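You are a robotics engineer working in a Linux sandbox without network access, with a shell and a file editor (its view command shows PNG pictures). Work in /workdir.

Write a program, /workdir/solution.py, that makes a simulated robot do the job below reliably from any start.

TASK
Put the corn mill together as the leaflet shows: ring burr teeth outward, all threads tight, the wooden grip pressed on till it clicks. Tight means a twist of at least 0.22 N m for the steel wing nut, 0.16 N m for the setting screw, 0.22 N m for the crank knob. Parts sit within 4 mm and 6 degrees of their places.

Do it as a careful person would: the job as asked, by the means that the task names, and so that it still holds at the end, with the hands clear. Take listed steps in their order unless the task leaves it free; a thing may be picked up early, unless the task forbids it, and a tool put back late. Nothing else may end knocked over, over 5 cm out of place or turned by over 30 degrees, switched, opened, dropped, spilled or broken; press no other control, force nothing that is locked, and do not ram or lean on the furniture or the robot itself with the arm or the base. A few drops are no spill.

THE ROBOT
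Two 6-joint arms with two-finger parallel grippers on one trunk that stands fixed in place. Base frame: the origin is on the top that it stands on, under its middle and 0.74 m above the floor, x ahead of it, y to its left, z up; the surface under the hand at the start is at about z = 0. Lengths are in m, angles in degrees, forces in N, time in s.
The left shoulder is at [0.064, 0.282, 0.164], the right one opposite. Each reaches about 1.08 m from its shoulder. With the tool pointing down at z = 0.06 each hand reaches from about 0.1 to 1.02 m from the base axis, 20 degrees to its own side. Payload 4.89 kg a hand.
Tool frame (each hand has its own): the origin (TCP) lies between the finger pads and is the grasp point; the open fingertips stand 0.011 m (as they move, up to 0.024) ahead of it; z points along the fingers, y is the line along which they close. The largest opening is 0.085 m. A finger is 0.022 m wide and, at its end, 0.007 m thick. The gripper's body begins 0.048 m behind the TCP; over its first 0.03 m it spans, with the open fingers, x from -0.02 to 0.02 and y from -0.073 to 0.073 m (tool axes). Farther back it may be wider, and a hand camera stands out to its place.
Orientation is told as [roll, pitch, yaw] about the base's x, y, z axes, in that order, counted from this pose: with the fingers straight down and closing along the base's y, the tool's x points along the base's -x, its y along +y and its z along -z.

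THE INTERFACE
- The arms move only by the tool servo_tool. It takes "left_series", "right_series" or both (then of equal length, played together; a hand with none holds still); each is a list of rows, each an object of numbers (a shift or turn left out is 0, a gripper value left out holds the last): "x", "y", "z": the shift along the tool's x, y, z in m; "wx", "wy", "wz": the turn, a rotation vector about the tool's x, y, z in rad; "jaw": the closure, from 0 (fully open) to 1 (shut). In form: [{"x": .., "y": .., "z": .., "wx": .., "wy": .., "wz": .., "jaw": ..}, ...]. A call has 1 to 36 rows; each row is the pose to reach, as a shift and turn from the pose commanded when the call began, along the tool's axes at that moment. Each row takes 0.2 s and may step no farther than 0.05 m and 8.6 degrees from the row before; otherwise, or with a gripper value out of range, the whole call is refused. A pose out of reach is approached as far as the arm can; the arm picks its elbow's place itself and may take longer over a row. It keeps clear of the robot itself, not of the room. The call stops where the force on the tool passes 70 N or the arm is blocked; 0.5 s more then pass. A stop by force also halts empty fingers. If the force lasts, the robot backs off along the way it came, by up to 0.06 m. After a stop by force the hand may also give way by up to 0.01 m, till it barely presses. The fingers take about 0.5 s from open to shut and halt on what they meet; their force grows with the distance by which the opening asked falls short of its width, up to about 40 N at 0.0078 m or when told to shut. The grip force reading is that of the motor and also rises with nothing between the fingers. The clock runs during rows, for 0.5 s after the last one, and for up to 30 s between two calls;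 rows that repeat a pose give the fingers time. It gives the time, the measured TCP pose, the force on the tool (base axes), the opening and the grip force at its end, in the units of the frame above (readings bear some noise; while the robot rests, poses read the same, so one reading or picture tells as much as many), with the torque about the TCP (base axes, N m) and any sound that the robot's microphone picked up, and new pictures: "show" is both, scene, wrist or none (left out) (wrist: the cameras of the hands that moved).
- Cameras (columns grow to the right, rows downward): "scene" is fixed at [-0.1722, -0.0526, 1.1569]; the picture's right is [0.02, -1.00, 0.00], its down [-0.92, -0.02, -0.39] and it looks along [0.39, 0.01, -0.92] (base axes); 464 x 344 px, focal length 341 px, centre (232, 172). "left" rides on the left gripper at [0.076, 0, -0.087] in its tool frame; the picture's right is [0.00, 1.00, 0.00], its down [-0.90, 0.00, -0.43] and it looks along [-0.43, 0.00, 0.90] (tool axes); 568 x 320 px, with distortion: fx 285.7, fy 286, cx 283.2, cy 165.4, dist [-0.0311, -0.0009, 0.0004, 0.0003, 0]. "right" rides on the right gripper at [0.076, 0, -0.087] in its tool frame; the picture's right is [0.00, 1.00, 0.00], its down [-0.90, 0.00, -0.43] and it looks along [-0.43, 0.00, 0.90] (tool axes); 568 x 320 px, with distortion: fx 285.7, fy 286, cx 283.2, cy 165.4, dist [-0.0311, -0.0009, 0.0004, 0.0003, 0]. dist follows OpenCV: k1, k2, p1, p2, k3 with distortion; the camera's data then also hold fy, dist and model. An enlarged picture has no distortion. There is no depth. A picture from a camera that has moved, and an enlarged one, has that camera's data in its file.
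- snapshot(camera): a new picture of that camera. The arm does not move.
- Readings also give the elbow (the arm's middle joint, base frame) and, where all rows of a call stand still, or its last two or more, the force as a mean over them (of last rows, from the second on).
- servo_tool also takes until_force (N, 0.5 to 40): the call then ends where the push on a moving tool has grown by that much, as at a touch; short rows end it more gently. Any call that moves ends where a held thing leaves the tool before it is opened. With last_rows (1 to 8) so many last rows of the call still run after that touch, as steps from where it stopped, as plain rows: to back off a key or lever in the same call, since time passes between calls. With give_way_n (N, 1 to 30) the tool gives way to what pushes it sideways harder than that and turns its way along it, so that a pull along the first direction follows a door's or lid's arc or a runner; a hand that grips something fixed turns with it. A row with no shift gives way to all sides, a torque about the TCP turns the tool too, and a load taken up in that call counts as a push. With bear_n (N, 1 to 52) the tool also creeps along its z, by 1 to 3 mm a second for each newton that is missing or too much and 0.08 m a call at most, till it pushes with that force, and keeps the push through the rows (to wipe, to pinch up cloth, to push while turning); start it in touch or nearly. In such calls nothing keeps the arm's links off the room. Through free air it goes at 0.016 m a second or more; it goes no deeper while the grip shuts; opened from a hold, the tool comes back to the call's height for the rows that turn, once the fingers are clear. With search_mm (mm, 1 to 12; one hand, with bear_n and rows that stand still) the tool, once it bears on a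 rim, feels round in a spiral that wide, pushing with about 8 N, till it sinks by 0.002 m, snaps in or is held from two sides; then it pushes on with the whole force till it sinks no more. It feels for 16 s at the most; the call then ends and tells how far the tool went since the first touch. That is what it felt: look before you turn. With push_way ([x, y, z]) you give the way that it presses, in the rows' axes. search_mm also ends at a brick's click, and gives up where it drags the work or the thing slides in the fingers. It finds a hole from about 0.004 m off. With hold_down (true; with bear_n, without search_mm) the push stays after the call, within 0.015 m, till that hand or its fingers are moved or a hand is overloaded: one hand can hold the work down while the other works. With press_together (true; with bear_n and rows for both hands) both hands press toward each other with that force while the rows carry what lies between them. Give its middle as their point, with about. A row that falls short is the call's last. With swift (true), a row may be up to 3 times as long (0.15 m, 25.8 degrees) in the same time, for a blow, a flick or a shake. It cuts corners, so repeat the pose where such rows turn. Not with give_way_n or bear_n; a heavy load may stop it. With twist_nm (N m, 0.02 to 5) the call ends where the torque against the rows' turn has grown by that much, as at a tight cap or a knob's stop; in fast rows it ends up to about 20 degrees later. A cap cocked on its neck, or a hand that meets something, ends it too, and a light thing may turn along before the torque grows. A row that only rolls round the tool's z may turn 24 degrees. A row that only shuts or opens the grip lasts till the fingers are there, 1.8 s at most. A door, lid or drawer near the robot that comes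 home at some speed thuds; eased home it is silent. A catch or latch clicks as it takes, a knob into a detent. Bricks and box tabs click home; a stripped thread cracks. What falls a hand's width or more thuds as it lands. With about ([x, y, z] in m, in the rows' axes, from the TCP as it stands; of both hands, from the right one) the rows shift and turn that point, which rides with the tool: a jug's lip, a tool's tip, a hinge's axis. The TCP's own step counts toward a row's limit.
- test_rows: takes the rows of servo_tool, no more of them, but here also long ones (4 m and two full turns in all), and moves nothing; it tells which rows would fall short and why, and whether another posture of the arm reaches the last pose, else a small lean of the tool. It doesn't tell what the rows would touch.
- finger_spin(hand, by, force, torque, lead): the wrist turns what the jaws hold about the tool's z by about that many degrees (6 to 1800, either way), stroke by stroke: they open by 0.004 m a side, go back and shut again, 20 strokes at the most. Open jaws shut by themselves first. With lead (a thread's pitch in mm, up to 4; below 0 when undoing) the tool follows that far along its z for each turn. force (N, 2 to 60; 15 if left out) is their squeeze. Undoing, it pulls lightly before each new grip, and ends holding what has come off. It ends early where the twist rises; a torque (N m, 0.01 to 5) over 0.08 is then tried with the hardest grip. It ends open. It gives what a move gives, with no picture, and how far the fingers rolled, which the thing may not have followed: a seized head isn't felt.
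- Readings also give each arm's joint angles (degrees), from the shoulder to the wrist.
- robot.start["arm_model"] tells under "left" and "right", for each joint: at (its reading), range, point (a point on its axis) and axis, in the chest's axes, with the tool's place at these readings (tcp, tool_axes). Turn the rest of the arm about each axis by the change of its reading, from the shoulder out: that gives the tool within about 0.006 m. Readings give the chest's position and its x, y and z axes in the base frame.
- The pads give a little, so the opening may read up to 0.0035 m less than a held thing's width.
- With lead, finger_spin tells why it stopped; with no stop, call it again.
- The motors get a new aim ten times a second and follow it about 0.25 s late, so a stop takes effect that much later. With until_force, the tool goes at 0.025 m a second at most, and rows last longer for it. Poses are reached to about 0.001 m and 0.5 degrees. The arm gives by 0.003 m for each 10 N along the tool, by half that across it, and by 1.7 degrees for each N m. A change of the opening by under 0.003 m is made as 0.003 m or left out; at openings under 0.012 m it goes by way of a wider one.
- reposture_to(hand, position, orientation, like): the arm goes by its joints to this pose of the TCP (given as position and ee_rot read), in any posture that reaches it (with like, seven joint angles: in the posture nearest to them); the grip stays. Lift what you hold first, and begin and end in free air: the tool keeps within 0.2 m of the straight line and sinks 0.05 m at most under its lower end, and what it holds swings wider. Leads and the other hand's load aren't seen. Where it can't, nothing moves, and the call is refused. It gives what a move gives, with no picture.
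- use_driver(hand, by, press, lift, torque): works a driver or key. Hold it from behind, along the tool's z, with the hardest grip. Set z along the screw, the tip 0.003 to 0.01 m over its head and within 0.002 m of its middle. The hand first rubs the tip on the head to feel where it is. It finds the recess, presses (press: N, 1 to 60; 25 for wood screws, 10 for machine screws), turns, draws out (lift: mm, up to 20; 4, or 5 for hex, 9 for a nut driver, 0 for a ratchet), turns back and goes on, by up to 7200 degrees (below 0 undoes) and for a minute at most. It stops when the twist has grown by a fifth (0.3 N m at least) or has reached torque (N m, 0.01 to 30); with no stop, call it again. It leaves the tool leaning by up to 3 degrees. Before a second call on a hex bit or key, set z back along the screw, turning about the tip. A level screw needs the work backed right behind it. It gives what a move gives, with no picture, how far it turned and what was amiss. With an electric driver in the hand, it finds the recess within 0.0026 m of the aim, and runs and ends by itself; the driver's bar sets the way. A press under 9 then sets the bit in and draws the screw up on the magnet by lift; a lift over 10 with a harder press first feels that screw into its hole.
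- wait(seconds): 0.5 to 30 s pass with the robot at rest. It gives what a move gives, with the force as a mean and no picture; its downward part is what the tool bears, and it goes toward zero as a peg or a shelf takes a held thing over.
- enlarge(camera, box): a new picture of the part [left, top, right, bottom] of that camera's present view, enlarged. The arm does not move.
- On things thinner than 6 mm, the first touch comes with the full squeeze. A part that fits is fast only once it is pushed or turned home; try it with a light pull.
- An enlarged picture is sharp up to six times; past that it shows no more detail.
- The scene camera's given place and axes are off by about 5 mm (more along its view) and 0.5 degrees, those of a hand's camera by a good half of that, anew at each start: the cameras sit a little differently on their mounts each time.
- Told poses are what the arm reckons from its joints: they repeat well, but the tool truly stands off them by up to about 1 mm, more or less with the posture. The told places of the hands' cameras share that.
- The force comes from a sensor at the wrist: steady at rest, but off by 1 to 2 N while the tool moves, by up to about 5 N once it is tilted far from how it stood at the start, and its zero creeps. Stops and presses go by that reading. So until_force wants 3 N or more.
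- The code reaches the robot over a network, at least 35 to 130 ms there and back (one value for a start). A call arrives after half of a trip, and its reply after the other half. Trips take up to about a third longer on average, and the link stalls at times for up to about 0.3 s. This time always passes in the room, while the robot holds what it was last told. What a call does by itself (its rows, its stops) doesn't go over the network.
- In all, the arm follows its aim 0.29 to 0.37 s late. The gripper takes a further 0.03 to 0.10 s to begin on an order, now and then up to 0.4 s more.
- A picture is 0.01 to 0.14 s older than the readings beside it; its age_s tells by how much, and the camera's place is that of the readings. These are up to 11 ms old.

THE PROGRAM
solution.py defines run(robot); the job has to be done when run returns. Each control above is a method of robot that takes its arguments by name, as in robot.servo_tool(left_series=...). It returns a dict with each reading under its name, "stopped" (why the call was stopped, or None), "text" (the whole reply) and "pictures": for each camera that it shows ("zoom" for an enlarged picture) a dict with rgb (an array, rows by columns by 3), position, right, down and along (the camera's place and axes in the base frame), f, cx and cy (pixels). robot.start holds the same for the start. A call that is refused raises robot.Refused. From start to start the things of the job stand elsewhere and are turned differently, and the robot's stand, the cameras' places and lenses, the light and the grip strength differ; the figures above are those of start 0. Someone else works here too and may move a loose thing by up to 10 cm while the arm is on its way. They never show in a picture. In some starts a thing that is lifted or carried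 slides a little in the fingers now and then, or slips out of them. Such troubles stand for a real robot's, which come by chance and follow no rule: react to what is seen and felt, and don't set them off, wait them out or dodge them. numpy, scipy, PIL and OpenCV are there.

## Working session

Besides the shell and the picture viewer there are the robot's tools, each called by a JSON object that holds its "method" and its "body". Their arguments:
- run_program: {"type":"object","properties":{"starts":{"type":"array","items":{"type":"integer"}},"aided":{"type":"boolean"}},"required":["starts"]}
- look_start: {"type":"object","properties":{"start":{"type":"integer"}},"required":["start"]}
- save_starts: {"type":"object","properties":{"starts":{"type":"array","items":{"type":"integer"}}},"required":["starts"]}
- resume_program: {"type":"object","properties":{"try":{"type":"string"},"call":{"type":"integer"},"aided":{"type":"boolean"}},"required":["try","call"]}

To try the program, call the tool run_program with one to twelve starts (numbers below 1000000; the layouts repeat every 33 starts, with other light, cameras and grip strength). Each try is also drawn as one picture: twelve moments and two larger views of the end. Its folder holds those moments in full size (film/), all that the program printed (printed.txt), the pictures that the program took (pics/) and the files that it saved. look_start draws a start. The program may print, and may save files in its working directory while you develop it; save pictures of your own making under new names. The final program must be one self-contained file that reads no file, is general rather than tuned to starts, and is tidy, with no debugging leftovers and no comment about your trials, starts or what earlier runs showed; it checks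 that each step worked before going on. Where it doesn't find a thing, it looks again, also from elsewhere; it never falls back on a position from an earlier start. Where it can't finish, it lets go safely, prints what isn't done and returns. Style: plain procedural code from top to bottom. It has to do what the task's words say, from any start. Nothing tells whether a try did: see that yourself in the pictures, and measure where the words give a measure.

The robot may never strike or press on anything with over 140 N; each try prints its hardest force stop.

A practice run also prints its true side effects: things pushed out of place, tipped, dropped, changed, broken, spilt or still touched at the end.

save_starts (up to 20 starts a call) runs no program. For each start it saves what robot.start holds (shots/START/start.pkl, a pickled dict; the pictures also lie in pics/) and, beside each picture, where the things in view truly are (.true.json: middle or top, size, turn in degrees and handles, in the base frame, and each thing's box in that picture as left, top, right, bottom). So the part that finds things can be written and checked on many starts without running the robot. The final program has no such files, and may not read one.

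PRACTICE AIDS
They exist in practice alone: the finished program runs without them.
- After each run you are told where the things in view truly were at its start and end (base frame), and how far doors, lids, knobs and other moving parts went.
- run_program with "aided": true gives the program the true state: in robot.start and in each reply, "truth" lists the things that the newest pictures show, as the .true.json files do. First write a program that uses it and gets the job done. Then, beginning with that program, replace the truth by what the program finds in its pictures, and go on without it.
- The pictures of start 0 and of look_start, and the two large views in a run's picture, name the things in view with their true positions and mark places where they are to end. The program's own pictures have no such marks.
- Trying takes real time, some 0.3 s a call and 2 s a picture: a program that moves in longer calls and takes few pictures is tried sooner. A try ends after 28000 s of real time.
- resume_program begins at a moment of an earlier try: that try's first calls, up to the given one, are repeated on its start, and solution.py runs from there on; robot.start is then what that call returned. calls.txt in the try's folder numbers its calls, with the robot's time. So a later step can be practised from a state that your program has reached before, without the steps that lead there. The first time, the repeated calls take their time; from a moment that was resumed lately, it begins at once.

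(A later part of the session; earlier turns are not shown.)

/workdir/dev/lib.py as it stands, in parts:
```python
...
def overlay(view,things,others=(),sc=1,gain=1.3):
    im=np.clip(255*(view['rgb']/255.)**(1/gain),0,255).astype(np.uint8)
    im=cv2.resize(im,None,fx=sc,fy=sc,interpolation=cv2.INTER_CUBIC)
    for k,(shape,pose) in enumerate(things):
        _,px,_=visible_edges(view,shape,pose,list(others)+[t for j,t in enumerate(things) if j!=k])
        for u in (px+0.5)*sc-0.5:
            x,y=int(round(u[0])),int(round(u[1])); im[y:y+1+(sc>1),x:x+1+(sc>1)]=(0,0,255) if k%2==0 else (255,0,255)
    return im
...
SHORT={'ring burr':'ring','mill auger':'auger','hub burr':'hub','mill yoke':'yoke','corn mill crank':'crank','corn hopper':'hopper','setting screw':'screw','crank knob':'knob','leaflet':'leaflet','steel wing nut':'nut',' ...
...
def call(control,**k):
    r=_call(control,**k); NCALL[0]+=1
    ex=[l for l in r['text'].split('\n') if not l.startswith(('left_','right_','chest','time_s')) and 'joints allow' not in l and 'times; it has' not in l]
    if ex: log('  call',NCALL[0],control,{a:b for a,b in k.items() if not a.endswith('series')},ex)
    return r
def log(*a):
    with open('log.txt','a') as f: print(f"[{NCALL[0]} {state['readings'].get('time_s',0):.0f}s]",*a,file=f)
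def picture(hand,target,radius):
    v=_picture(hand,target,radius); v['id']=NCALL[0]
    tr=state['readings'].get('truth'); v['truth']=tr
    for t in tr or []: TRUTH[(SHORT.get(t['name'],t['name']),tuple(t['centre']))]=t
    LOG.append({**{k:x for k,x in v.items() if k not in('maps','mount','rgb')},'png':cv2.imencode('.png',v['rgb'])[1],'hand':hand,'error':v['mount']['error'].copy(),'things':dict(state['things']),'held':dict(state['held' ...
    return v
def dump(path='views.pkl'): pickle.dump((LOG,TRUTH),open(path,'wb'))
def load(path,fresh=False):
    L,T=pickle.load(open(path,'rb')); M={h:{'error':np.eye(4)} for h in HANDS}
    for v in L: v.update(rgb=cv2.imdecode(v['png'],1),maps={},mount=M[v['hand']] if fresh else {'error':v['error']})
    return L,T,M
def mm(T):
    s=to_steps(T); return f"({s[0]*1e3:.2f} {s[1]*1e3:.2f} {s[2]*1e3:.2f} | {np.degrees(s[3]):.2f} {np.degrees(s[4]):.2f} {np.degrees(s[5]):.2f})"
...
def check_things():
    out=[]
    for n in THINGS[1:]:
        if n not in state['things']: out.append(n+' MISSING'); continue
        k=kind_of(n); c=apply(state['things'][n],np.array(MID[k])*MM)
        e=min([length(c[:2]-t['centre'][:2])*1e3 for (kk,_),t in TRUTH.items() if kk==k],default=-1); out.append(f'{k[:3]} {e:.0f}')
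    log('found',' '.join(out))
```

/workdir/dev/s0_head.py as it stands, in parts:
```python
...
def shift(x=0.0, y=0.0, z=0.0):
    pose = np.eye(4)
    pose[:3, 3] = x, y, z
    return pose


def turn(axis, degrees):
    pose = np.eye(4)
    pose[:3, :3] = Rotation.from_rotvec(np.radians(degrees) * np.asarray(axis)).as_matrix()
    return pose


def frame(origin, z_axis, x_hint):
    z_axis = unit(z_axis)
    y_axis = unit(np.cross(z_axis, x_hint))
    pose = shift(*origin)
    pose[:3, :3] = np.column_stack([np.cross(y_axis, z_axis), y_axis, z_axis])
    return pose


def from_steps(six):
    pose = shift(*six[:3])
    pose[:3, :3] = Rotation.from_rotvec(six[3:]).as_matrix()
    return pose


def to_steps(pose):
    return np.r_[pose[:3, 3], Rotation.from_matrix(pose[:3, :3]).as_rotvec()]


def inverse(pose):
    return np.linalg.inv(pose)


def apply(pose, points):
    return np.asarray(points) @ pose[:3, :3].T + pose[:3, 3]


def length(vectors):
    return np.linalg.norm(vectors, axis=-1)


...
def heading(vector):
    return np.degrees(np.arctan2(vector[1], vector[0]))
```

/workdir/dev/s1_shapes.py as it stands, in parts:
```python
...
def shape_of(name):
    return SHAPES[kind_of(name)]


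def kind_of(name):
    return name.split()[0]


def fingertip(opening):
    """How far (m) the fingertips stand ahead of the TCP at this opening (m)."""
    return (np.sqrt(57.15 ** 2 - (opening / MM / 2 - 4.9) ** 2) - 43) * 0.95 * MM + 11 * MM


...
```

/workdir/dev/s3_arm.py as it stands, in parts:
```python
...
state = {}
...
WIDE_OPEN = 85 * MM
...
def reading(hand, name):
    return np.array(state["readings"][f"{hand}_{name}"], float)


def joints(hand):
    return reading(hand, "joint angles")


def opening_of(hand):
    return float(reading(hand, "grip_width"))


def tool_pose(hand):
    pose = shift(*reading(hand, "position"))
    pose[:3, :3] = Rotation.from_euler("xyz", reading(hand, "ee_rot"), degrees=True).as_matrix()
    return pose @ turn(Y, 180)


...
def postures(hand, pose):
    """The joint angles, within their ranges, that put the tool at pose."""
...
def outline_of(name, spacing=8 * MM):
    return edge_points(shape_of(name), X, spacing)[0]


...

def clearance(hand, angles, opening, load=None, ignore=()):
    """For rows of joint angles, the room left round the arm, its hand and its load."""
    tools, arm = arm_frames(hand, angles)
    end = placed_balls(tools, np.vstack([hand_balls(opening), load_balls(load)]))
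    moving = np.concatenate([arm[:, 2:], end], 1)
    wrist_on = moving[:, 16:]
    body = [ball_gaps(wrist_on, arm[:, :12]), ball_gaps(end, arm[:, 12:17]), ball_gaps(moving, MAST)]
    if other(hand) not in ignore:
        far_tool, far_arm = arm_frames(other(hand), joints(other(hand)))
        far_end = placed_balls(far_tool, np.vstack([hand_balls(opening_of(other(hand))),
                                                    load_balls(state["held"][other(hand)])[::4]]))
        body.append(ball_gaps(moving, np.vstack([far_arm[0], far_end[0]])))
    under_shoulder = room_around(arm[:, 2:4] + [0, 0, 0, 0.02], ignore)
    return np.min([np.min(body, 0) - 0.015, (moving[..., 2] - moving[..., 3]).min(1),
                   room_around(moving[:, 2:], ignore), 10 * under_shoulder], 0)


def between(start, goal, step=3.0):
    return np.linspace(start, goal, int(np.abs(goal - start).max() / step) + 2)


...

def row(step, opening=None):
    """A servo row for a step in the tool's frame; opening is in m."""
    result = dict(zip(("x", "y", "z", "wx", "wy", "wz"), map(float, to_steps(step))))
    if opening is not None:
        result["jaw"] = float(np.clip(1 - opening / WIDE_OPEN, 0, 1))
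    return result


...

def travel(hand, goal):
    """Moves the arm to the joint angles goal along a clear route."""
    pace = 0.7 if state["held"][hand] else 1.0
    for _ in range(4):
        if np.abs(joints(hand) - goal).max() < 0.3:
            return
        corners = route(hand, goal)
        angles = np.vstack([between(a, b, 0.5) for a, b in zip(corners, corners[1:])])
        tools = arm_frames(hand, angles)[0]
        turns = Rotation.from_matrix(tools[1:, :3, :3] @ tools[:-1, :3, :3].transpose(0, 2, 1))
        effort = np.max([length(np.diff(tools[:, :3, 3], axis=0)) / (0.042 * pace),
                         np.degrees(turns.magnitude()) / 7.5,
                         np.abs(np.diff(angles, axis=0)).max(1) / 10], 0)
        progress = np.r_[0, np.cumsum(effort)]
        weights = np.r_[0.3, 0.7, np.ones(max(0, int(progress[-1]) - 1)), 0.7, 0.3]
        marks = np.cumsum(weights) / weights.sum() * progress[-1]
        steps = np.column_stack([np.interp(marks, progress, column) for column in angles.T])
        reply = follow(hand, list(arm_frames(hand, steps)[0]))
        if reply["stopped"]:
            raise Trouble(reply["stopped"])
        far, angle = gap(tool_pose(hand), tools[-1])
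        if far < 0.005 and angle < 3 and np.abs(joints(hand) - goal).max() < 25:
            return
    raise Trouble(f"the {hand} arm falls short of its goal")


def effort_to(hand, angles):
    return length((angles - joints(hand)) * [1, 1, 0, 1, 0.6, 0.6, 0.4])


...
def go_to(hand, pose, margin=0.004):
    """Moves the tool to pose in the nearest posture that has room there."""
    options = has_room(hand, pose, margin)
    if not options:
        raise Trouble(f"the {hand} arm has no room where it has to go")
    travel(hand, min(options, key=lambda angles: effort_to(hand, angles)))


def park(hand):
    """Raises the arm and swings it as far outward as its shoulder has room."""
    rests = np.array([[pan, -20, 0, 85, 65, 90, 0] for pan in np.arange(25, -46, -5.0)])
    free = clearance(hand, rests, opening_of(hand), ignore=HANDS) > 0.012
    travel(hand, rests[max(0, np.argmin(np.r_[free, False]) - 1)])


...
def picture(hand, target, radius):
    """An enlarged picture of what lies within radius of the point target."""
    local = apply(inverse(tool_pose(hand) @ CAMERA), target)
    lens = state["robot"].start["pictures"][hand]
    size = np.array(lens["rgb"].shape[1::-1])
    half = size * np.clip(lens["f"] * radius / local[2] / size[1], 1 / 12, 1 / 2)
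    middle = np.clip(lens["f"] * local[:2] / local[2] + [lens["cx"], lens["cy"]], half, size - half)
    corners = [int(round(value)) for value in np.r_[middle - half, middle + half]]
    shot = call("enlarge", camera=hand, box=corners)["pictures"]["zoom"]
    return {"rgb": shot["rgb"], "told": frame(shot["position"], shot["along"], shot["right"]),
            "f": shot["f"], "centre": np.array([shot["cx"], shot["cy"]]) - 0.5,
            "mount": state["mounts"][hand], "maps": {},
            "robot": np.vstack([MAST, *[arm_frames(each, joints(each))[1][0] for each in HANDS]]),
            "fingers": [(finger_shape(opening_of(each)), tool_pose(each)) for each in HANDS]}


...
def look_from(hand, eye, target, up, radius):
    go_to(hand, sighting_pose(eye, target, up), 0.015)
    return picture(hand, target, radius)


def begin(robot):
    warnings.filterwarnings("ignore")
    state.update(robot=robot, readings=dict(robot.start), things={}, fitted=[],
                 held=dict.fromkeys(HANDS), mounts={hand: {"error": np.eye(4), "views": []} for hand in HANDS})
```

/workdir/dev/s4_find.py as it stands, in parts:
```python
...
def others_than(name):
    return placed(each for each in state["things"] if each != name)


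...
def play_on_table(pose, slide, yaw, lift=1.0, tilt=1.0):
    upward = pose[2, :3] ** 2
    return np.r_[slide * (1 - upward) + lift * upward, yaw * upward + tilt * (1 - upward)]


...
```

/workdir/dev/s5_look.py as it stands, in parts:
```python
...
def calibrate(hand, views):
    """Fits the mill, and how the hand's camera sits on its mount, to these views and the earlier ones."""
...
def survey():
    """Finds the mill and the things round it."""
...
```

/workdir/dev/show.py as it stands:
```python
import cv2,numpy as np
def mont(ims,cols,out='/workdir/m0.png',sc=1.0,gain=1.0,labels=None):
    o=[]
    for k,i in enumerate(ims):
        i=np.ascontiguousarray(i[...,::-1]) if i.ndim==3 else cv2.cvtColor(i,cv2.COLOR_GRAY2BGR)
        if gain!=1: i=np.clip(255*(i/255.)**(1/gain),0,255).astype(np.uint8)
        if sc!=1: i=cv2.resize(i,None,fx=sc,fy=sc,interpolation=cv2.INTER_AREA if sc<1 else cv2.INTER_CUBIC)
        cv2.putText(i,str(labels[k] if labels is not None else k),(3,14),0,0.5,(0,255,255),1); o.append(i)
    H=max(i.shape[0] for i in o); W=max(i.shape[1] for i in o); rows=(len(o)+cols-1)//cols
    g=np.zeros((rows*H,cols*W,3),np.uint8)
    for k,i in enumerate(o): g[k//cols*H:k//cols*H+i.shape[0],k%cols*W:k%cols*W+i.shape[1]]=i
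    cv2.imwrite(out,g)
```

```bash
cd /workdir; cat runs/012_start*/log.txt
```

```text
[32 63s] found lea 14 hop 1 yok 1 cra 0 blo 0 gri 2 scr 0 hub 0 rin 0 aug 1 kno 3 nut 1 nut 1
[32 63s] left (1.76 0.91 -0.28 | -0.28 0.11 0.24)
[32 63s] right (-2.83 -1.49 0.03 | 0.09 0.05 -0.34)
[34 85s] [ -6.4  12.    0.  139.2  62.6   6.8 -89. ]
[37 92s] [ -6.4  12.1   0.  139.1  62.3   7.4  90.8]
[39 96s] [ -6.4  12.2   0.  139.2  61.9   6.8   0.6]
[39 96s] right (-2.79 -1.10 0.62 | 0.16 0.06 -0.44) (-0.07 -0.00 -0.01 | 0.13 -0.10 -0.01)
[39 96s] own (0.02 0.15 0.43 | 0.35 -0.28 0.00) 0.7660575879493747
[40 99s] zero cmd (0.00 0.00 0.00 | 0.00 0.00 0.00) err (-0.00 0.00 -0.00 | 0.00 0.01 0.01)
[41 100s] zero cmd (0.00 0.00 0.00 | 0.00 0.00 0.00) err (-0.00 0.00 -0.00 | -0.10 0.01 0.01)
[42 101s] zero cmd (0.00 0.00 0.00 | 0.00 0.00 0.00) err (-0.00 0.00 -0.00 | 0.00 0.01 0.01)
[43 104s] long cmd (0.00 0.00 0.00 | 0.00 0.00 0.00) err (-0.00 0.00 -0.00 | -0.10 0.01 0.01)
[44 105s] step cmd (0.30 0.00 0.00 | 0.00 0.00 0.00) err (0.70 -0.20 0.00 | -0.10 0.01 0.01)
[45 106s] step cmd (0.60 0.00 0.00 | 0.00 0.00 0.00) err (0.30 -0.20 0.00 | -0.10 0.01 0.01)
[46 107s] step cmd (0.90 0.00 0.00 | 0.00 0.00 0.00) err (0.10 -0.20 0.00 | 0.00 0.01 0.01)
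[47 108s] step cmd (0.60 0.00 0.00 | 0.00 0.00 0.00) err (0.40 -0.20 0.00 | 0.00 0.01 0.01)
[48 109s] step cmd (0.30 0.00 0.00 | 0.00 0.00 0.00) err (0.70 -0.20 0.00 | 0.00 0.01 0.01)
[49 110s] step cmd (0.00 0.00 0.00 | 0.00 0.00 0.00) err (-0.30 -0.00 -0.10 | 0.00 0.02 0.01)
[50 111s] step cmd (0.00 0.30 0.00 | 0.00 0.00 0.00) err (-0.30 -0.30 -0.10 | -0.10 0.01 0.01)
[51 112s] step cmd (0.00 0.60 0.00 | 0.00 0.00 0.00) err (0.00 0.10 0.19 | 0.00 0.02 0.01)
[52 113s] step cmd (0.00 0.90 0.00 | 0.00 0.00 0.00) err (0.00 -0.20 0.19 | 0.00 0.01 0.01)
[53 114s] step cmd (0.00 0.60 0.00 | 0.00 0.00 0.00) err (0.00 0.10 0.19 | 0.00 0.01 0.01)
[54 116s] step cmd (0.00 0.30 0.00 | 0.00 0.00 0.00) err (0.00 0.40 0.19 | 0.00 0.01 0.01)
[55 116s] step cmd (0.00 0.00 0.00 | 0.00 0.00 0.00) err (-0.20 -0.20 -0.30 | -0.10 0.01 0.01)
[56 118s] z cmd (0.00 0.00 10.00 | 0.00 0.00 0.00) err (-0.19 -0.31 0.40 | 0.00 0.01 0.01)
[57 119s] z cmd (0.00 0.00 0.00 | 0.00 0.00 0.00) err (0.60 -0.10 -0.10 | 0.00 0.01 0.01)
[58 120s] z cmd (0.00 0.00 10.00 | 0.00 0.00 0.00) err (0.41 -0.11 0.50 | 0.00 0.01 0.01)
[59 121s] z cmd (0.00 0.00 20.00 | 0.00 0.00 0.00) err (0.32 -0.33 -0.10 | -0.10 0.02 0.01)
[60 122s] z cmd (0.00 0.00 10.00 | 0.00 0.00 0.00) err (0.31 0.09 0.30 | -0.10 0.01 0.01)
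[61 123s] z cmd (0.00 0.00 0.00 | 0.00 0.00 0.00) err (0.20 0.00 0.20 | 0.00 0.01 0.01)
[62 126s] slow (0.00 0.00 10.00 | 0.00 0.00 0.00) (-0.19 0.08 -0.40 | -0.10 0.01 0.01)
[63 128s] slow (0.00 0.00 20.00 | 0.00 0.00 0.00) (-0.08 -0.32 0.40 | 0.00 0.02 0.01)
[64 131s] slow (0.00 0.00 10.00 | 0.00 0.00 0.00) (0.31 -0.11 0.80 | -0.10 0.01 0.00)
[65 134s] slow (0.00 0.00 0.00 | 0.00 0.00 0.00) (0.00 0.00 0.20 | -0.10 0.01 0.01)
[68 144s] [-50.2  12.    0.  139.3  61.4  49.2  89.8]
[71 151s] [-50.   12.5   0.  139.3  61.4  49.2 -90.3]
[73 155s] [-50.   12.5   0.  139.2  61.5  49.2  -0.2]
[73 155s] left (1.70 1.11 -0.18 | -0.23 0.13 0.20) (-0.03 0.07 0.09 | -0.09 0.02 0.10)
[73 155s] own (0.01 0.40 0.03 | -0.14 0.06 0.08) 0.789801815148499
[74 157s] zero cmd (0.00 0.00 0.00 | 0.00 0.00 0.00) err (0.00 0.00 0.00 | -0.00 -0.01 0.02)
[75 158s] zero cmd (0.00 0.00 0.00 | 0.00 0.00 0.00) err (0.00 0.00 0.00 | -0.00 -0.01 0.02)
[76 159s] zero cmd (0.00 0.00 0.00 | 0.00 0.00 0.00) err (0.00 0.00 0.00 | 0.10 -0.01 0.02)
[77 162s] long cmd (0.00 0.00 0.00 | 0.00 0.00 0.00) err (0.00 0.00 0.00 | 0.10 -0.01 0.02)
[78 163s] step cmd (0.30 0.00 0.00 | 0.00 0.00 0.00) err (0.70 0.10 -0.10 | 0.10 -0.01 0.02)
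[79 164s] step cmd (0.60 0.00 0.00 | 0.00 0.00 0.00) err (0.40 0.10 -0.10 | -0.00 0.07 0.07)
[80 165s] step cmd (0.90 0.00 0.00 | 0.00 0.00 0.00) err (0.10 0.10 -0.10 | 0.10 -0.01 0.02)
[81 166s] step cmd (0.60 0.00 0.00 | 0.00 0.00 0.00) err (0.40 -0.00 -0.10 | 0.10 -0.01 0.02)
[82 167s] step cmd (0.30 0.00 0.00 | 0.00 0.00 0.00) err (0.70 -0.00 -0.10 | -0.00 -0.01 0.02)
[83 168s] step cmd (0.00 0.00 0.00 | 0.00 0.00 0.00) err (1.00 -0.00 -0.10 | 0.10 -0.01 0.02)
[84 169s] step cmd (0.00 0.30 0.00 | 0.00 0.00 0.00) err (1.00 -0.30 -0.10 | 0.10 -0.01 0.02)
[85 170s] step cmd (0.00 0.60 0.00 | 0.00 0.00 0.00) err (1.00 -0.50 -0.10 | -0.00 -0.01 0.02)
[86 171s] step cmd (0.00 0.90 0.00 | 0.00 0.00 0.00) err (1.00 -0.80 -0.10 | -0.00 -0.01 0.02)
[87 172s] step cmd (0.00 0.60 0.00 | 0.00 0.00 0.00) err (1.00 -0.50 -0.10 | 0.10 -0.01 0.02)
[88 174s] step cmd (0.00 0.30 0.00 | 0.00 0.00 0.00) err (1.00 -0.20 -0.10 | -0.00 -0.01 0.02)
[89 175s] step cmd (0.00 0.00 0.00 | 0.00 0.00 0.00) err (1.00 0.10 -0.10 | -0.00 -0.01 0.02)
[90 176s] z cmd (0.00 0.00 10.00 | 0.00 0.00 0.00) err (0.78 -0.08 -0.30 | -0.00 0.08 0.07)
[91 177s] z cmd (0.00 0.00 0.00 | 0.00 0.00 0.00) err (0.80 -0.10 0.10 | -0.00 -0.01 0.02)
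[92 178s] z cmd (0.00 0.00 10.00 | 0.00 0.00 0.00) err (0.68 -0.18 -0.50 | -0.00 0.07 0.07)
[93 179s] z cmd (0.00 0.00 20.00 | 0.00 0.00 0.00) err (0.67 -0.46 -0.29 | -0.00 -0.01 0.02)
[94 180s] z cmd (0.00 0.00 10.00 | 0.00 0.00 0.00) err (0.49 -0.09 -0.60 | -0.00 -0.01 0.01)
[95 181s] z cmd (0.00 0.00 0.00 | 0.00 0.00 0.00) err (0.50 -0.20 0.00 | -0.00 -0.01 0.02)
[96 184s] slow (0.00 0.00 10.00 | 0.00 0.00 0.00) (-0.12 -0.38 -0.19 | 0.10 -0.01 0.02)
[97 186s] slow (0.00 0.00 20.00 | 0.00 0.00 0.00) (0.17 -0.46 -0.29 | 0.10 -0.01 0.02)
[98 189s] slow (0.00 0.00 10.00 | 0.00 0.00 0.00) (-0.12 -0.18 0.10 | -0.00 0.07 0.07)
[99 192s] slow (0.00 0.00 0.00 | 0.00 0.00 0.00) (0.60 -0.00 -0.30 | -0.00 -0.01 0.02)
[29 58s] found lea 3 hop 1 yok 2 cra 1 blo 3 gri 1 scr 3 hub 3 rin 1 aug 3 kno 4 nut 1 nut 1
[29 58s] left (0.51 2.83 -2.76 | -0.10 -0.19 0.52)
[29 58s] right (-0.60 1.25 2.95 | 0.30 0.16 0.64)
```

```bash
cd /workdir/dev; python - <<'E'
import pickle
st=pickle.load(open('/workdir/shots/0/start.pkl','rb')); print([j['range'] for j in st['arm_model']['right']['joints']] if 'joints' in st['arm_model']['right'] else st['arm_model']['right']); print([k for k in st])
s=open('s3_arm.py').read()
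a=s.index('def row(step'); b=s.index('def travel(')
s=s[:a]+'''def aim(hand):
    """The pose that the tool was last told to take."""
    return state["aims"][hand]


def servo(hand, poses, openings=(), **options):
    """One call with a row for each pose; openings (m) go with the first rows."""
    rows = [dict(zip(("x", "y", "z", "wx", "wy", "wz"), to_steps(inverse(aim(hand)) @ pose).tolist()))
            for pose in poses]
    for row, opening in zip(rows, openings):
        row["jaw"] = float(np.clip(1 - opening / WIDE_OPEN, 0, 1))
    reply = call("servo_tool", **{hand + "_series": rows}, **options)
    far, angle = gap(tool_pose(hand), poses[-1])
    reply["short"] = bool(reply["stopped"]) or far > 5 * MM or angle > 3
    state["aims"][hand] = tool_pose(hand) if reply["short"] or "bear_n" in options else poses[-1]
    return reply


def set_jaws(hand, opening):
    servo(hand, [aim(hand)] * 3, [opening])


def follow(hand, poses, **options):
    """Plays poses as rows, in as few calls as can be, till one falls short."""
    batch = []
    for index, pose in enumerate(poses):
        batch.append(pose)
        if index == len(poses) - 1 or len(batch) == 35 or gap(aim(hand), pose)[1] > 150:
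            reply = servo(hand, batch + [pose], **options)
            batch = []
            if reply["short"]:
                break
    return reply


def blend(start, goal, share):
    return start @ from_steps(share * to_steps(inverse(start) @ goal))


def glide(hand, goal, speed=0.08, **options):
    """Moves the tool along a straight line; tells whether it got there."""
    far, angle = gap(aim(hand), goal)
    count = int(max(far / (0.2 * speed), angle / 5)) + 1
    shares = np.linspace(0, 1, count + 1)[1:]
    if speed > 0.03:
        shares = (1 - np.cos(np.pi * shares)) / 2
    return not follow(hand, [blend(aim(hand), goal, share) for share in shares], **options)["short"]


def settle(hand, goal, way=None):
    """Moves the tool to goal through free air, and to and fro there to average out its error."""
    way = goal[:3, 2] if way is None else way
    for count, back in enumerate((2 * MM, 0, 2 * MM, 0)):
        glide(hand, shift(*(-back * way)) @ goal)
        state["aims"][hand] = blend(aim(hand), tool_pose(hand), 1 / (count + 1.3))


'''+s[b:]
s=s.replace('''    lens = state["robot"].start["pictures"][hand]''','''    lens = state["lenses"][hand]''')
s=s.replace('''    state.update(robot=robot, readings=dict(robot.start), things={}, fitted=[],
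''','''    state.update(robot=robot, readings=dict(robot.start), lenses=robot.start["pictures"], things={}, fitted=[],
''')
s=s.rstrip('\n')+'''
    state["aims"] = {hand: tool_pose(hand) for hand in HANDS}


'''
open('s3_arm.py','w').write(s)
E
cat > s6_hand.py <<'E'
# ---------------------------------------------------------------- taking things and putting them down

def grasp(width, tips, z_axis, x_axis, spare=20):
    """A hold across width (mm), with the middle of the fingertips at tips (mm) in the part's frame."""
    pose = frame(np.multiply(tips, MM), z_axis, x_axis) @ shift(z=-fingertip(width * MM))
    return {"pose": pose, "width": width * MM, "opening": (width + spare) * MM}


def turned(hold, angles):
    return [{**hold, "pose": turn(Z, angle) @ hold["pose"]} for angle in angles]


HOLDS = {
    "ring": turned(grasp(21.5, (0, 35.2, 4.0), -Z, X, 16), range(0, 360, 30))
    + turned(grasp(21.5, (0, 35.2, 4.0), -Z, -X, 16), range(0, 360, 30)),
    "auger": [grasp(40, (-14, 0, 66), -X, Z), grasp(40, (-14, 0, 66), -X, -Z)],
    "hub": turned(grasp(30, (0, 0, 9.5), -Z, X), range(0, 360, 30)),
    "yoke": turned(grasp(28, (0, 0, 1.5), -Z, Y), (0, 180)),
    "nut": turned(grasp(34.4, (0, 0, 4), -Z, Y, 16), (0, 180)),
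    "screw": turned(grasp(40, (0, 0, 5), -Z, Y, 16), (0, 180)),
    "crank": [grasp(15, (-30, 0, 1.5), -Z, X)],
    "knob": turned(grasp(35.5, (0, 0, 4), -Z, X, 18), range(0, 360, 60)),
    "hopper": turned(grasp(3.8, (0, 58, 78.5), -Z, X), range(0, 360, 30))
    + turned(grasp(3.8, (0, 58, 78.5), -Z, -X), range(0, 360, 30)),
}


def ways_to_take(name, hand, holds):
    """The holds that the hand has room for, best first, each with the arm's posture over it."""
    found = []
    for hold in holds:
        pose = state["things"][name] @ hold["pose"]
        for angles in postures(hand, pose):
            above = [each for each in postures(hand, shift(z=0.06) @ pose) if np.abs(each - angles).max() < 30]
            if above:
                room = clearance(hand, between(angles, above[0]), hold["opening"], ignore=(name, *HANDS), floor=-0.02).min()
                if room > 2 * MM:
                    found.append((effort_to(hand, angles) - 8000 * min(room, 0.018), hold, above[0]))
    return [way[1:] for way in sorted(found, key=lambda way: way[0])]


def middle_of(name, pose):
    points = apply(pose, outline_of(name))
    middle = (points.min(0) + points.max(0)) / 2
    return middle, length(points - middle).max()


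def picture_of(hand, name, pose, spare=0.015):
    middle, radius = middle_of(name, pose)
    return picture(hand, middle, radius + spare)


def take(name, hand, holds):
    hold, posture = ways_to_take(name, hand, holds)[0]
    set_jaws(hand, WIDE_OPEN)
    travel(hand, posture)
    pose = state["things"][name]
    view = picture_of(hand, name, pose)
    pose, share = fit([view], shape_of(name), pose, play_on_table(pose, 5, 8 if PERIOD[kind_of(name)] or name == "grip" else 0, 0.2, 0.3), others_than(name), 4.0)
    log('take', name, mm(inverse(state["things"][name]) @ pose), share, joints(hand))
    state["things"][name] = pose
    goal = pose @ hold["pose"]
    set_jaws(hand, hold["opening"])
    settle(hand, shift(z=0.035) @ goal, -Z)
    if not glide(hand, goal, 0.02, until_force=6):
        log('touched', mm(inverse(goal) @ tool_pose(hand)))
    set_jaws(hand, 0)
    log('closed', opening_of(hand), reading(hand, 'finger_force'), mm(inverse(goal) @ tool_pose(hand)), reading(hand, 'force'))
    state["held"][hand] = (name, inverse(hold["pose"]))
    del state["things"][name]
    glide(hand, shift(z=0.06) @ goal, 0.05)
    log('lifted', opening_of(hand), reading(hand, 'force'), reading(hand, 'moment'))


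def see_load(hand):
    """Fits the pose of what the hand holds to a new picture."""
    name, in_hand = state["held"][hand]
    pose = tool_pose(hand) @ in_hand
    view = picture_of(hand, name, pose)
    axes = in_hand[:3, :3] ** 2
    pose, share = fit([view], shape_of(name), pose, np.r_[[2, 0.5, 1] @ axes, [3, 4, 2] @ axes], others_than(name))
    state["held"][hand] = (name, inverse(tool_pose(hand)) @ pose)
    log('load', name, mm(inverse(in_hand) @ state["held"][hand][1]), share)
    return share


def tool_for(hand, pose):
    """The tool's pose that has its load at pose."""
    return pose @ inverse(state["held"][hand][1])


def let_go(hand, opening):
    name, in_hand = state["held"][hand]
    state["things"][name] = tool_pose(hand) @ in_hand
    state["held"][hand] = None
    set_jaws(hand, opening)


E
python - <<'E'
s=open('/workdir/dev/s3_arm.py').read()
s=s.replace("def clearance(hand, angles, opening, load=None, ignore=()):","def clearance(hand, angles, opening, load=None, ignore=(), floor=0.0):")
s=s.replace("(moving[..., 2] - moving[..., 3]).min(1),","(moving[..., 2] - moving[..., 3]).min(1) - floor,")
open('/workdir/dev/s3_arm.py','w').write(s)
E
cat >> lib.py <<'E'
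def save(tag):
    """checkpoint: resume at the logged call number"""
    call('wait',seconds=0.5)
    for m in state['mounts'].values():
        for v in m['views']: v['maps']={}
    os.makedirs('/workdir/data/ck',exist_ok=True)
    pickle.dump(({k:x for k,x in state.items() if k!='robot'},NCALL[0]),open(f"/workdir/data/ck/{tag}.pkl",'wb')); log('CHECKPOINT',tag,os.getcwd(),NCALL[0])
def restore(robot,tag):
    s,NCALL[0]=pickle.load(open(f'/workdir/data/ck/{tag}.pkl','rb')); state.update(s,robot=robot); state['readings'].update(robot.start); warnings.filterwarnings('ignore')
    log('resumed',[mm(inverse(aim(h))@tool_pose(h)) for h in HANDS])
def truth_in_mill(*kinds):
    for t in state['readings'].get('truth') or []:
        if SHORT[t['name']] in kinds: log('   truth',SHORT[t['name']],np.round(apply(inverse(state['things']['mill']),t['centre'])*1e3,1),t['yaw'],t['tilt'])
def spy(h,target,r=0.08,*kinds):
    v=picture(h,target,r); truth_in_mill(*kinds); return v
E
cat > v.py <<'E'
"""v.py run ids... : montage with overlays"""
from lib import *
import sys
a=[x for x in sys.argv[2:] if not x.startswith('--')]; o={x[2]:x[3:] for x in sys.argv if x.startswith('--')}
L,T,M=load(glob.glob(f'/workdir/runs/{sys.argv[1]}*/views.pkl')[0]); print([v['id'] for v in L])
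sel=[v for v in L if str(v['id']) in a] if a and not a[0].startswith('-') else L[int(a[0]) if a else 0:]
ims=[]
for v in sel:
    th=[(shape_of(n),p) for n,p in v['things'].items()]+[(shape_of(x[0]),v['fingers'][HANDS.index(h)][1]@x[1]) for h,x in v['held'].items() if x]
    ims.append(overlay(v,th if 'o' in o else [],sc=1))
mont(ims,int(o.get('c',3)),sc=float(o.get('s',0.85)),labels=[v['id'] for v in sel])
E
cd ..; cat > solution.py <<'E'
import sys; sys.path.insert(0,'/workdir/dev')
from lib import *
def run(robot):
    begin(robot)
    try:
        survey(); check_things(); h='right'
        M=state['things']['mill']; A=M@shift(z=0.16)@turn(X,180); V=[]
        for roll in (-90,90,0):
            go_to(h,A@turn(Z,roll)); V.append(picture(h,apply(M,(0,0,0.02)),0.1))
        calibrate(h,V); M=state['things']['mill']
        save('a0')
        take('ring',h,HOLDS['ring']); see_load(h)
        name,H=state['held'][h]
        seat=M@turn(Z,-heading(inverse(H)[:3,0]))
        go_to(h,tool_for(h,seat@shift(z=0.11))); glide(h,tool_for(h,seat@shift(z=0.03))); see_load(h)
        look_from('left',apply(M,(0.25,0.0,-0.02)),apply(M,(0,0,0.03)),-Y,0.08)
        settle(h,tool_for(h,seat@shift(z=0.014)))
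        glide(h,tool_for(h,seat@shift(x=-0.5*MM,z=0.002)),0.005,until_force=4); log('ring at',mm(inverse(M)@tool_pose(h)@state['held'][h][1]),reading(h,'force'))
        spy('left',M[:3,3],0.07,'ring')
        let_go(h,0.032); glide(h,aim(h)@shift(z=-0.015)); spy('left',M[:3,3],0.07,'ring')
        P=M@turn(X,180)@shift(z=-fingertip(0.065))
        glide(h,P@shift(z=-0.035)); set_jaws(h,0.065); glide(h,P@shift(z=-0.019)); glide(h,P@shift(z=-0.005),0.006,until_force=6); log('pushed',mm(inverse(P)@tool_pose(h)),reading(h,'force'))
        glide(h,P@shift(z=-0.11)); spy('left',M[:3,3],0.07,'ring'); spy(h,M[:3,3],0.07)
        state['things']['ring']=M@shift(x=-1.5*MM); state['fitted'].append('ring'); park('left')
        save('a1')
        state['things']['auger']=state['things']['auger']
        take('auger',h,[{**g,'pose':turn(Z,-8.8)@g['pose']} for g in HOLDS['auger']]); see_load(h)
        seat=M@turn(Z,8.8)
        go_to(h,tool_for(h,seat@shift(z=0.095))); see_load(h); log(joints(h))
        settle(h,tool_for(h,seat@shift(z=0.02)),-M[:3,2])
        glide(h,tool_for(h,seat@shift(z=-0.042)),0.015,until_force=6); log('auger at',mm(inverse(M)@tool_pose(h)@state['held'][h][1]),reading(h,'force'))
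        glide(h,shift(z=-0.002)@aim(h)); let_go(h,0.055); spy(h,M[:3,3],0.08,'auger'); glide(h,shift(z=0.09)@aim(h)); spy(h,M[:3,3],0.08,'auger')
        go_to(h,A); spy(h,apply(M,(0,0,0.05)),0.06,'auger')
        save('a2')
    finally: dump()
E
```

```text
{'at': [26.24, 5.73, 0.0, 70.39, 76.13, 90.0, 26.28], 'range': [[-170.0, 170.0], [-95.0, 112.0], [0.0, 0.0], [2.0, 164.0], [-66.0, 273.0], [-170.0, 170.0], [-175.0, 175.0]], 'point': [[0.06, -0.42, 0.0], [-0.001, -0.2962, 0.0], [-0.001, -0.2962, 0.0], [0.095, -0.3949, 0.4229], [0.4363, -0.2267, 0.5169], [0.3802, -0.1128, 0.5169], [0.4699, -0.0685, 0.417]], 'axis': [[0.0, 0.0, 1.0], [-0.4422, 0.8969, 0.0], [0.0, 0.0, 0.0], [-0.4422, 0.8969, 0.0], [0.4422, -0.8969, 0.0], [-0.8969, -0.4422, -0.0001], [0.0001, 0.0001, -1.0]], 'slides': [False, False, False, False, False, False, False], 'tcp': [0.4699, -0.0685, 0.2749], 'tool_axes': [[-1.0, 0.0006, -0.0001], [0.0006, 1.0, 0.0001], [0.0001, 0.0001, -1.0]]}
['stopped', 'text', 'time_s', 'left_position', 'left_ee_rot', 'left_force', 'left_moment', 'left_grip_width', 'left_finger_force', 'left_joint angles', 'left_elbow', 'right_position', 'right_ee_rot', 'right_force', 'right_moment', 'right_grip_width', 'right_finger_force', 'right_joint angles', 'right_elbow', 'chest position', 'chest axes', 'pictures', 'arm_model']
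```

{"method": "run_program", "body": {"starts": [0], "aided": true}}

```text
start 0: the program ran to its end; ended at 196 s after 106 calls; force stops 3, the hardest at 141 N; side effects: none; picture: runs/013_start0/film.png
truly, at the start (base frame, m): ring burr middle [0.256, -0.049, 0.005], turned 62.0 degrees; mill auger middle [0.503, -0.059, 0.02], turned -3.0 degrees; hub burr middle [0.09, -0.17, 0.015], turned 20.0 degrees; mill yoke middle [0.395, -0.14, 0.01], turned 33.0 degrees; corn mill crank middle [0.211, 0.255, 0.03], turned 57.0 degrees; corn hopper middle [0.529, 0.355, 0.045], turned 99.0 degrees; setting screw middle [0.376, -0.384, 0.009], turned -38.0 degrees; crank knob middle [0.445, 0.133, 0.01], turned -18.0 degrees; leaflet middle [0.689, -0.144, 0.133], turned -86.0 degrees
truly, at the end (base frame, m): ring burr middle [0.281, 0.009, 0.005], turned -99.0 degrees; mill auger middle [0.342, -0.008, 0.02], turned 171.0 degrees; hub burr middle [0.09, -0.17, 0.015], turned 20.0 degrees; corn mill crank middle [0.211, 0.255, 0.03], turned 57.0 degrees; corn hopper middle [0.529, 0.355, 0.045], turned 99.0 degrees; steel wing nut middle [0.232, 0.05, 0.009], turned 72.0 degrees; steel wing nut middle [0.178, 0.132, 0.009], turned 166.0 degrees; crank knob middle [0.445, 0.133, 0.01], turned -18.0 degrees; screw block middle [0.373, -0.296, 0.018], turned -89.0 degrees; leaflet middle [0.689, -0.144, 0.133], turned -86.0 degrees
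```

```bash
cd /workdir; cat runs/013_start*/log.txt; cd dev; python v.py 013 -15 --o
```

```text
[34 65s] found leaflet MISSING hop 1 yok 1 cra 1 blo 0 gri 0 scr 0 hub 1 rin 0 aug 1 kno 3 nut 0 nut 1
[42 97s] CHECKPOINT a0 /workdir/runs/013_start0 42
[45 104s] take ring (-0.12 0.49 -0.12 | 0.19 -0.18 0.00) 0.933121448765356 [ 38.5  -1.9   0.  132.9 130.4  90.1   8.6]
[52 115s] closed 0.0209 39.7 (0.11 -0.27 -0.32 | -0.09 -0.12 0.10) [ 0.2 -0.1  0.4]
[53 117s] lifted 0.0209 [-0.2 -0.1 -2.8] [-0.07 -0.07  0.  ]
[54 117s] load ring (0.03 0.52 -0.67 | 0.45 -0.15 0.00) 0.9103344674213497
[57 125s] load ring (-0.24 -0.18 0.02 | -0.31 0.24 0.00) 0.8803169554344535
[60 130s]   call 60 servo_tool {} ['stops so far: 1, the hardest at 141 N', 'stopped in row 3 (right hand): the force on the tool passed its limit at 141 N (the readings are from after the stop); the commanded pose is now the measured one']
[61 131s]   call 61 servo_tool {} ['stops so far: 2, the hardest at 141 N', 'stopped in row 3 (right hand): the force on the tool passed its limit at 83 N (the readings are from after the stop); the commanded pose is now the measured one']
[62 132s]   call 62 servo_tool {} ['stops so far: 3, the hardest at 141 N', 'stopped in row 3 (right hand): the force on the tool passed its limit at 134 N (the readings are from after the stop); the commanded pose is now the measured one']
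[63 133s]   call 63 servo_tool {} ['stops so far: 3, the hardest at 141 N']
[64 134s]   call 64 servo_tool {'until_force': 4} ['stops so far: 3, the hardest at 141 N', "stopped in row 3 (right hand): the force on the tool changed by as much as was asked; the commanded pose now lies on the row's line, as far along as the tool got"]
[64 134s] ring at (-0.24 -3.43 28.17 | 0.75 -2.52 149.84) [ 1.9 -6.7 -0.4]
[65 134s]    truth ring [-0.1 -2.8 33.5] 3.0 90
[66 136s]   call 66 servo_tool {} ['stops so far: 3, the hardest at 141 N']
[67 138s]   call 67 servo_tool {} ['stops so far: 3, the hardest at 141 N']
[68 138s]    truth ring [-14.    1.5  48.4] -28.0 85
[69 140s]   call 69 servo_tool {} ['stops so far: 3, the hardest at 141 N']
[70 142s]   call 70 servo_tool {} ["right hand out of reach, approached as far as the arm can: row 1 (row 1: the arm can't take that pose from this posture; short by 0.0 m and 3.0 degrees)", 'stops so far: 3, the hardest at 141 N']
[71 144s]   call 71 servo_tool {} ['stops so far: 3, the hardest at 141 N']
[72 144s]   call 72 servo_tool {'until_force': 6} ['stops so far: 3, the hardest at 141 N', "stopped in row 1 (right hand): the force on the tool changed by as much as was asked; the commanded pose now lies on the row's line, as far along as the tool got"]
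[72 144s] pushed (-2.03 -6.24 -30.96 | 2.90 -0.54 1.81) [-4.3 -4.9 -0.5]
[73 146s]   call 73 servo_tool {} ['stops so far: 3, the hardest at 141 N']
[74 146s]    truth ring [-127.8   67.3   74.4] -98.0 3
[76 150s]   call 76 servo_tool {} ['stops so far: 3, the hardest at 141 N']
[77 151s]   call 77 wait {'seconds': 0.5} ['stops so far: 3, the hardest at 141 N']
[77 151s] CHECKPOINT a1 /workdir/runs/013_start0 77
[78 152s]   call 78 servo_tool {} ['stops so far: 3, the hardest at 141 N']
[79 158s]   call 79 servo_tool {} ['stops so far: 3, the hardest at 141 N']
[80 160s]   call 80 servo_tool {} ['stops so far: 3, the hardest at 141 N']
[81 160s] take auger (-0.08 0.38 0.67 | 0.18 -0.25 -0.07) 0.6119045566075866 [ 22.1  16.6   0.  110.9 127.1  90.4 -63.9]
[82 161s]   call 82 servo_tool {} ['stops so far: 3, the hardest at 141 N']
[83 163s]   call 83 servo_tool {} ['stops so far: 3, the hardest at 141 N']
[84 164s]   call 84 servo_tool {} ['stops so far: 3, the hardest at 141 N']
[85 165s]   call 85 servo_tool {} ['stops so far: 3, the hardest at 141 N']
[86 166s]   call 86 servo_tool {} ['stops so far: 3, the hardest at 141 N']
[87 169s]   call 87 servo_tool {'until_force': 6} ['stops so far: 3, the hardest at 141 N']
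[88 170s]   call 88 servo_tool {} ['stops so far: 3, the hardest at 141 N']
[88 170s] closed 0.04 40.1 (-0.02 0.38 -0.50 | -0.03 -0.37 -0.11) [-0.1 -1.   1.1]
[89 172s]   call 89 servo_tool {} ['stops so far: 3, the hardest at 141 N']
[89 172s] lifted 0.04 [ 0.3  0.3 -5.8] [-0.15  0.05  0.  ]
[90 172s] load auger (0.39 0.04 0.20 | 0.16 -0.51 -5.66) 0.5499243244503899
[91 175s]   call 91 servo_tool {} ['stops so far: 3, the hardest at 141 N']
[92 175s] load auger (-0.98 -0.01 0.11 | -0.00 1.82 -2.94) 0.5006364092382493
[92 175s] [ 34.5  -2.2   0.  125.  127.4  93.6 -56.3]
[93 177s]   call 93 servo_tool {} ['stops so far: 3, the hardest at 141 N']
[94 178s]   call 94 servo_tool {} ['stops so far: 3, the hardest at 141 N']
[95 179s]   call 95 servo_tool {} ['stops so far: 3, the hardest at 141 N']
[96 180s]   call 96 servo_tool {} ['stops so far: 3, the hardest at 141 N']
[97 182s]   call 97 servo_tool {'until_force': 6} ['stops so far: 3, the hardest at 141 N', "stopped in row 6 (right hand): the force on the tool changed by as much as was asked; the commanded pose now lies on the row's line, as far along as the tool got"]
[97 182s] auger at (0.14 -0.11 9.54 | -0.05 0.03 8.80) [ 1.2 -2.6 -5.5]
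[98 183s]   call 98 servo_tool {} ['stops so far: 3, the hardest at 141 N']
[99 185s]   call 99 servo_tool {} ['stops so far: 3, the hardest at 141 N']
[100 185s]    truth auger [-115.     7.5   92.3] 171.0 90
[101 187s]   call 101 servo_tool {} ['stops so far: 3, the hardest at 141 N']
[102 187s]    truth auger [-115.     7.5   92.3] 171.0 90
[103 193s]   call 103 servo_tool {} ['stops so far: 3, the hardest at 141 N']
[104 195s]   call 104 servo_tool {} ['stops so far: 3, the hardest at 141 N']
[105 195s]    truth auger [-115.     7.5   92.3] 171.0 90
[106 196s]   call 106 wait {'seconds': 0.5} ['stops so far: 3, the hardest at 141 N']
[106 196s] CHECKPOINT a2 /workdir/runs/013_start0 106
[2, 4, 7, 9, 11, 13, 16, 19, 22, 24, 26, 28, 31, 34, 36, 39, 41, 45, 54, 57, 59, 65, 68, 74, 75, 81, 90, 92, 100, 102, 105]
```

View /workdir/m0.png

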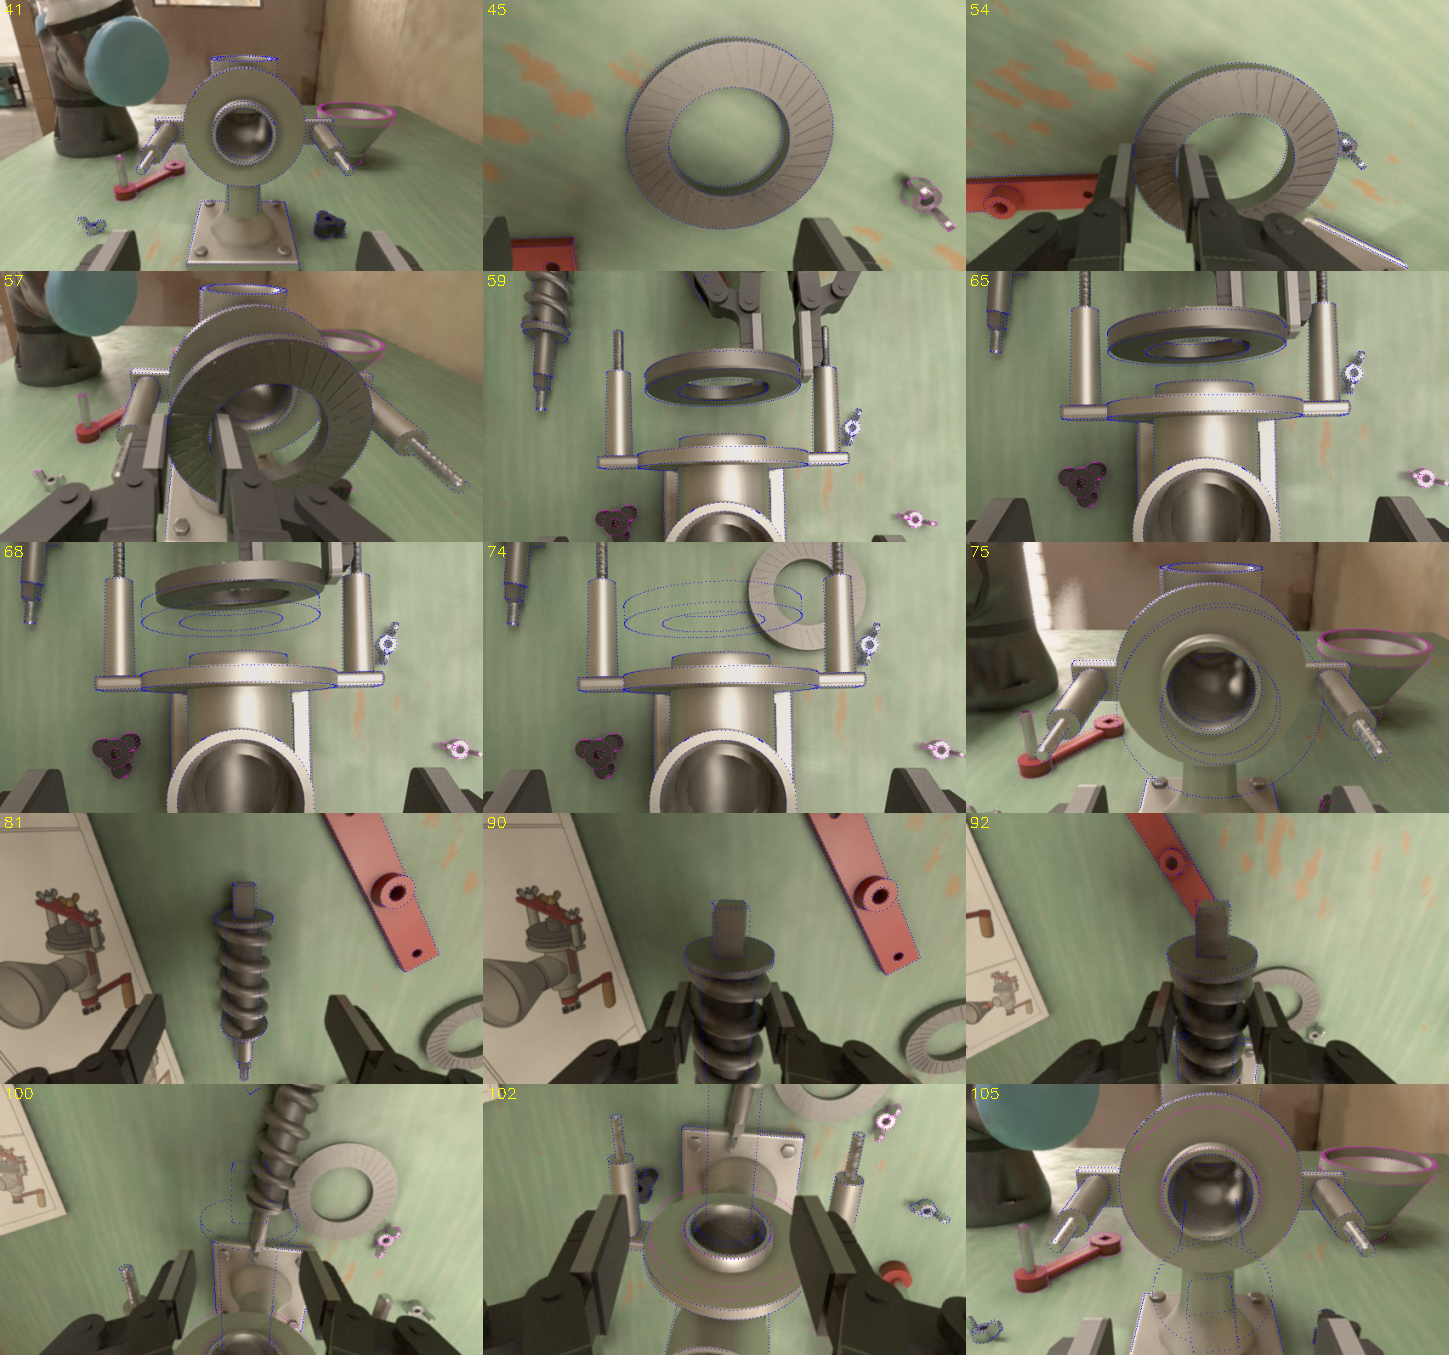

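```bash
cd /workdir/dev; cat > t.py <<'E'
from lib import *
L,T,M=load('/workdir/runs/013_start0/views.pkl')
for v in L:
    if v['id'] in(81,90,92):
        t=[t for t in v['truth'] if 'auger' in t['name']][0]
        P=v['tool']@v['held']['right'][1] if v['held']['right'] else v['things']['auger']
        print(t,apply(P,(0,0,0.0277)),P[:3,2])
E
python t.py
```

```text
{'name': 'mill auger', 'centre': [0.503, -0.059, 0.02], 'size': [0.041, 0.041, 0.189], 'yaw': -3.0, 'tilt': 90, 'foot_top_z': [-0.003, 0.043]} [ 0.5038 -0.059   0.0206] [-0.0562 -0.9983  0.012 ]
{'name': 'mill auger', 'centre': [0.503, -0.06, 0.079], 'size': [0.041, 0.041, 0.189], 'yaw': -1.0, 'tilt': 90, 'foot_top_z': [0.056, 0.103]} [ 0.503  -0.0599  0.0803] [-0.0523 -0.9986  0.007 ]
{'name': 'mill auger', 'centre': [0.349, -0.039, 0.13], 'size': [0.041, 0.041, 0.189], 'yaw': 53.0, 'tilt': 94, 'foot_top_z': [0.101, 0.158]} [ 0.3488 -0.0392  0.1346] [ 0.0167 -0.9999 -0.0012]
```

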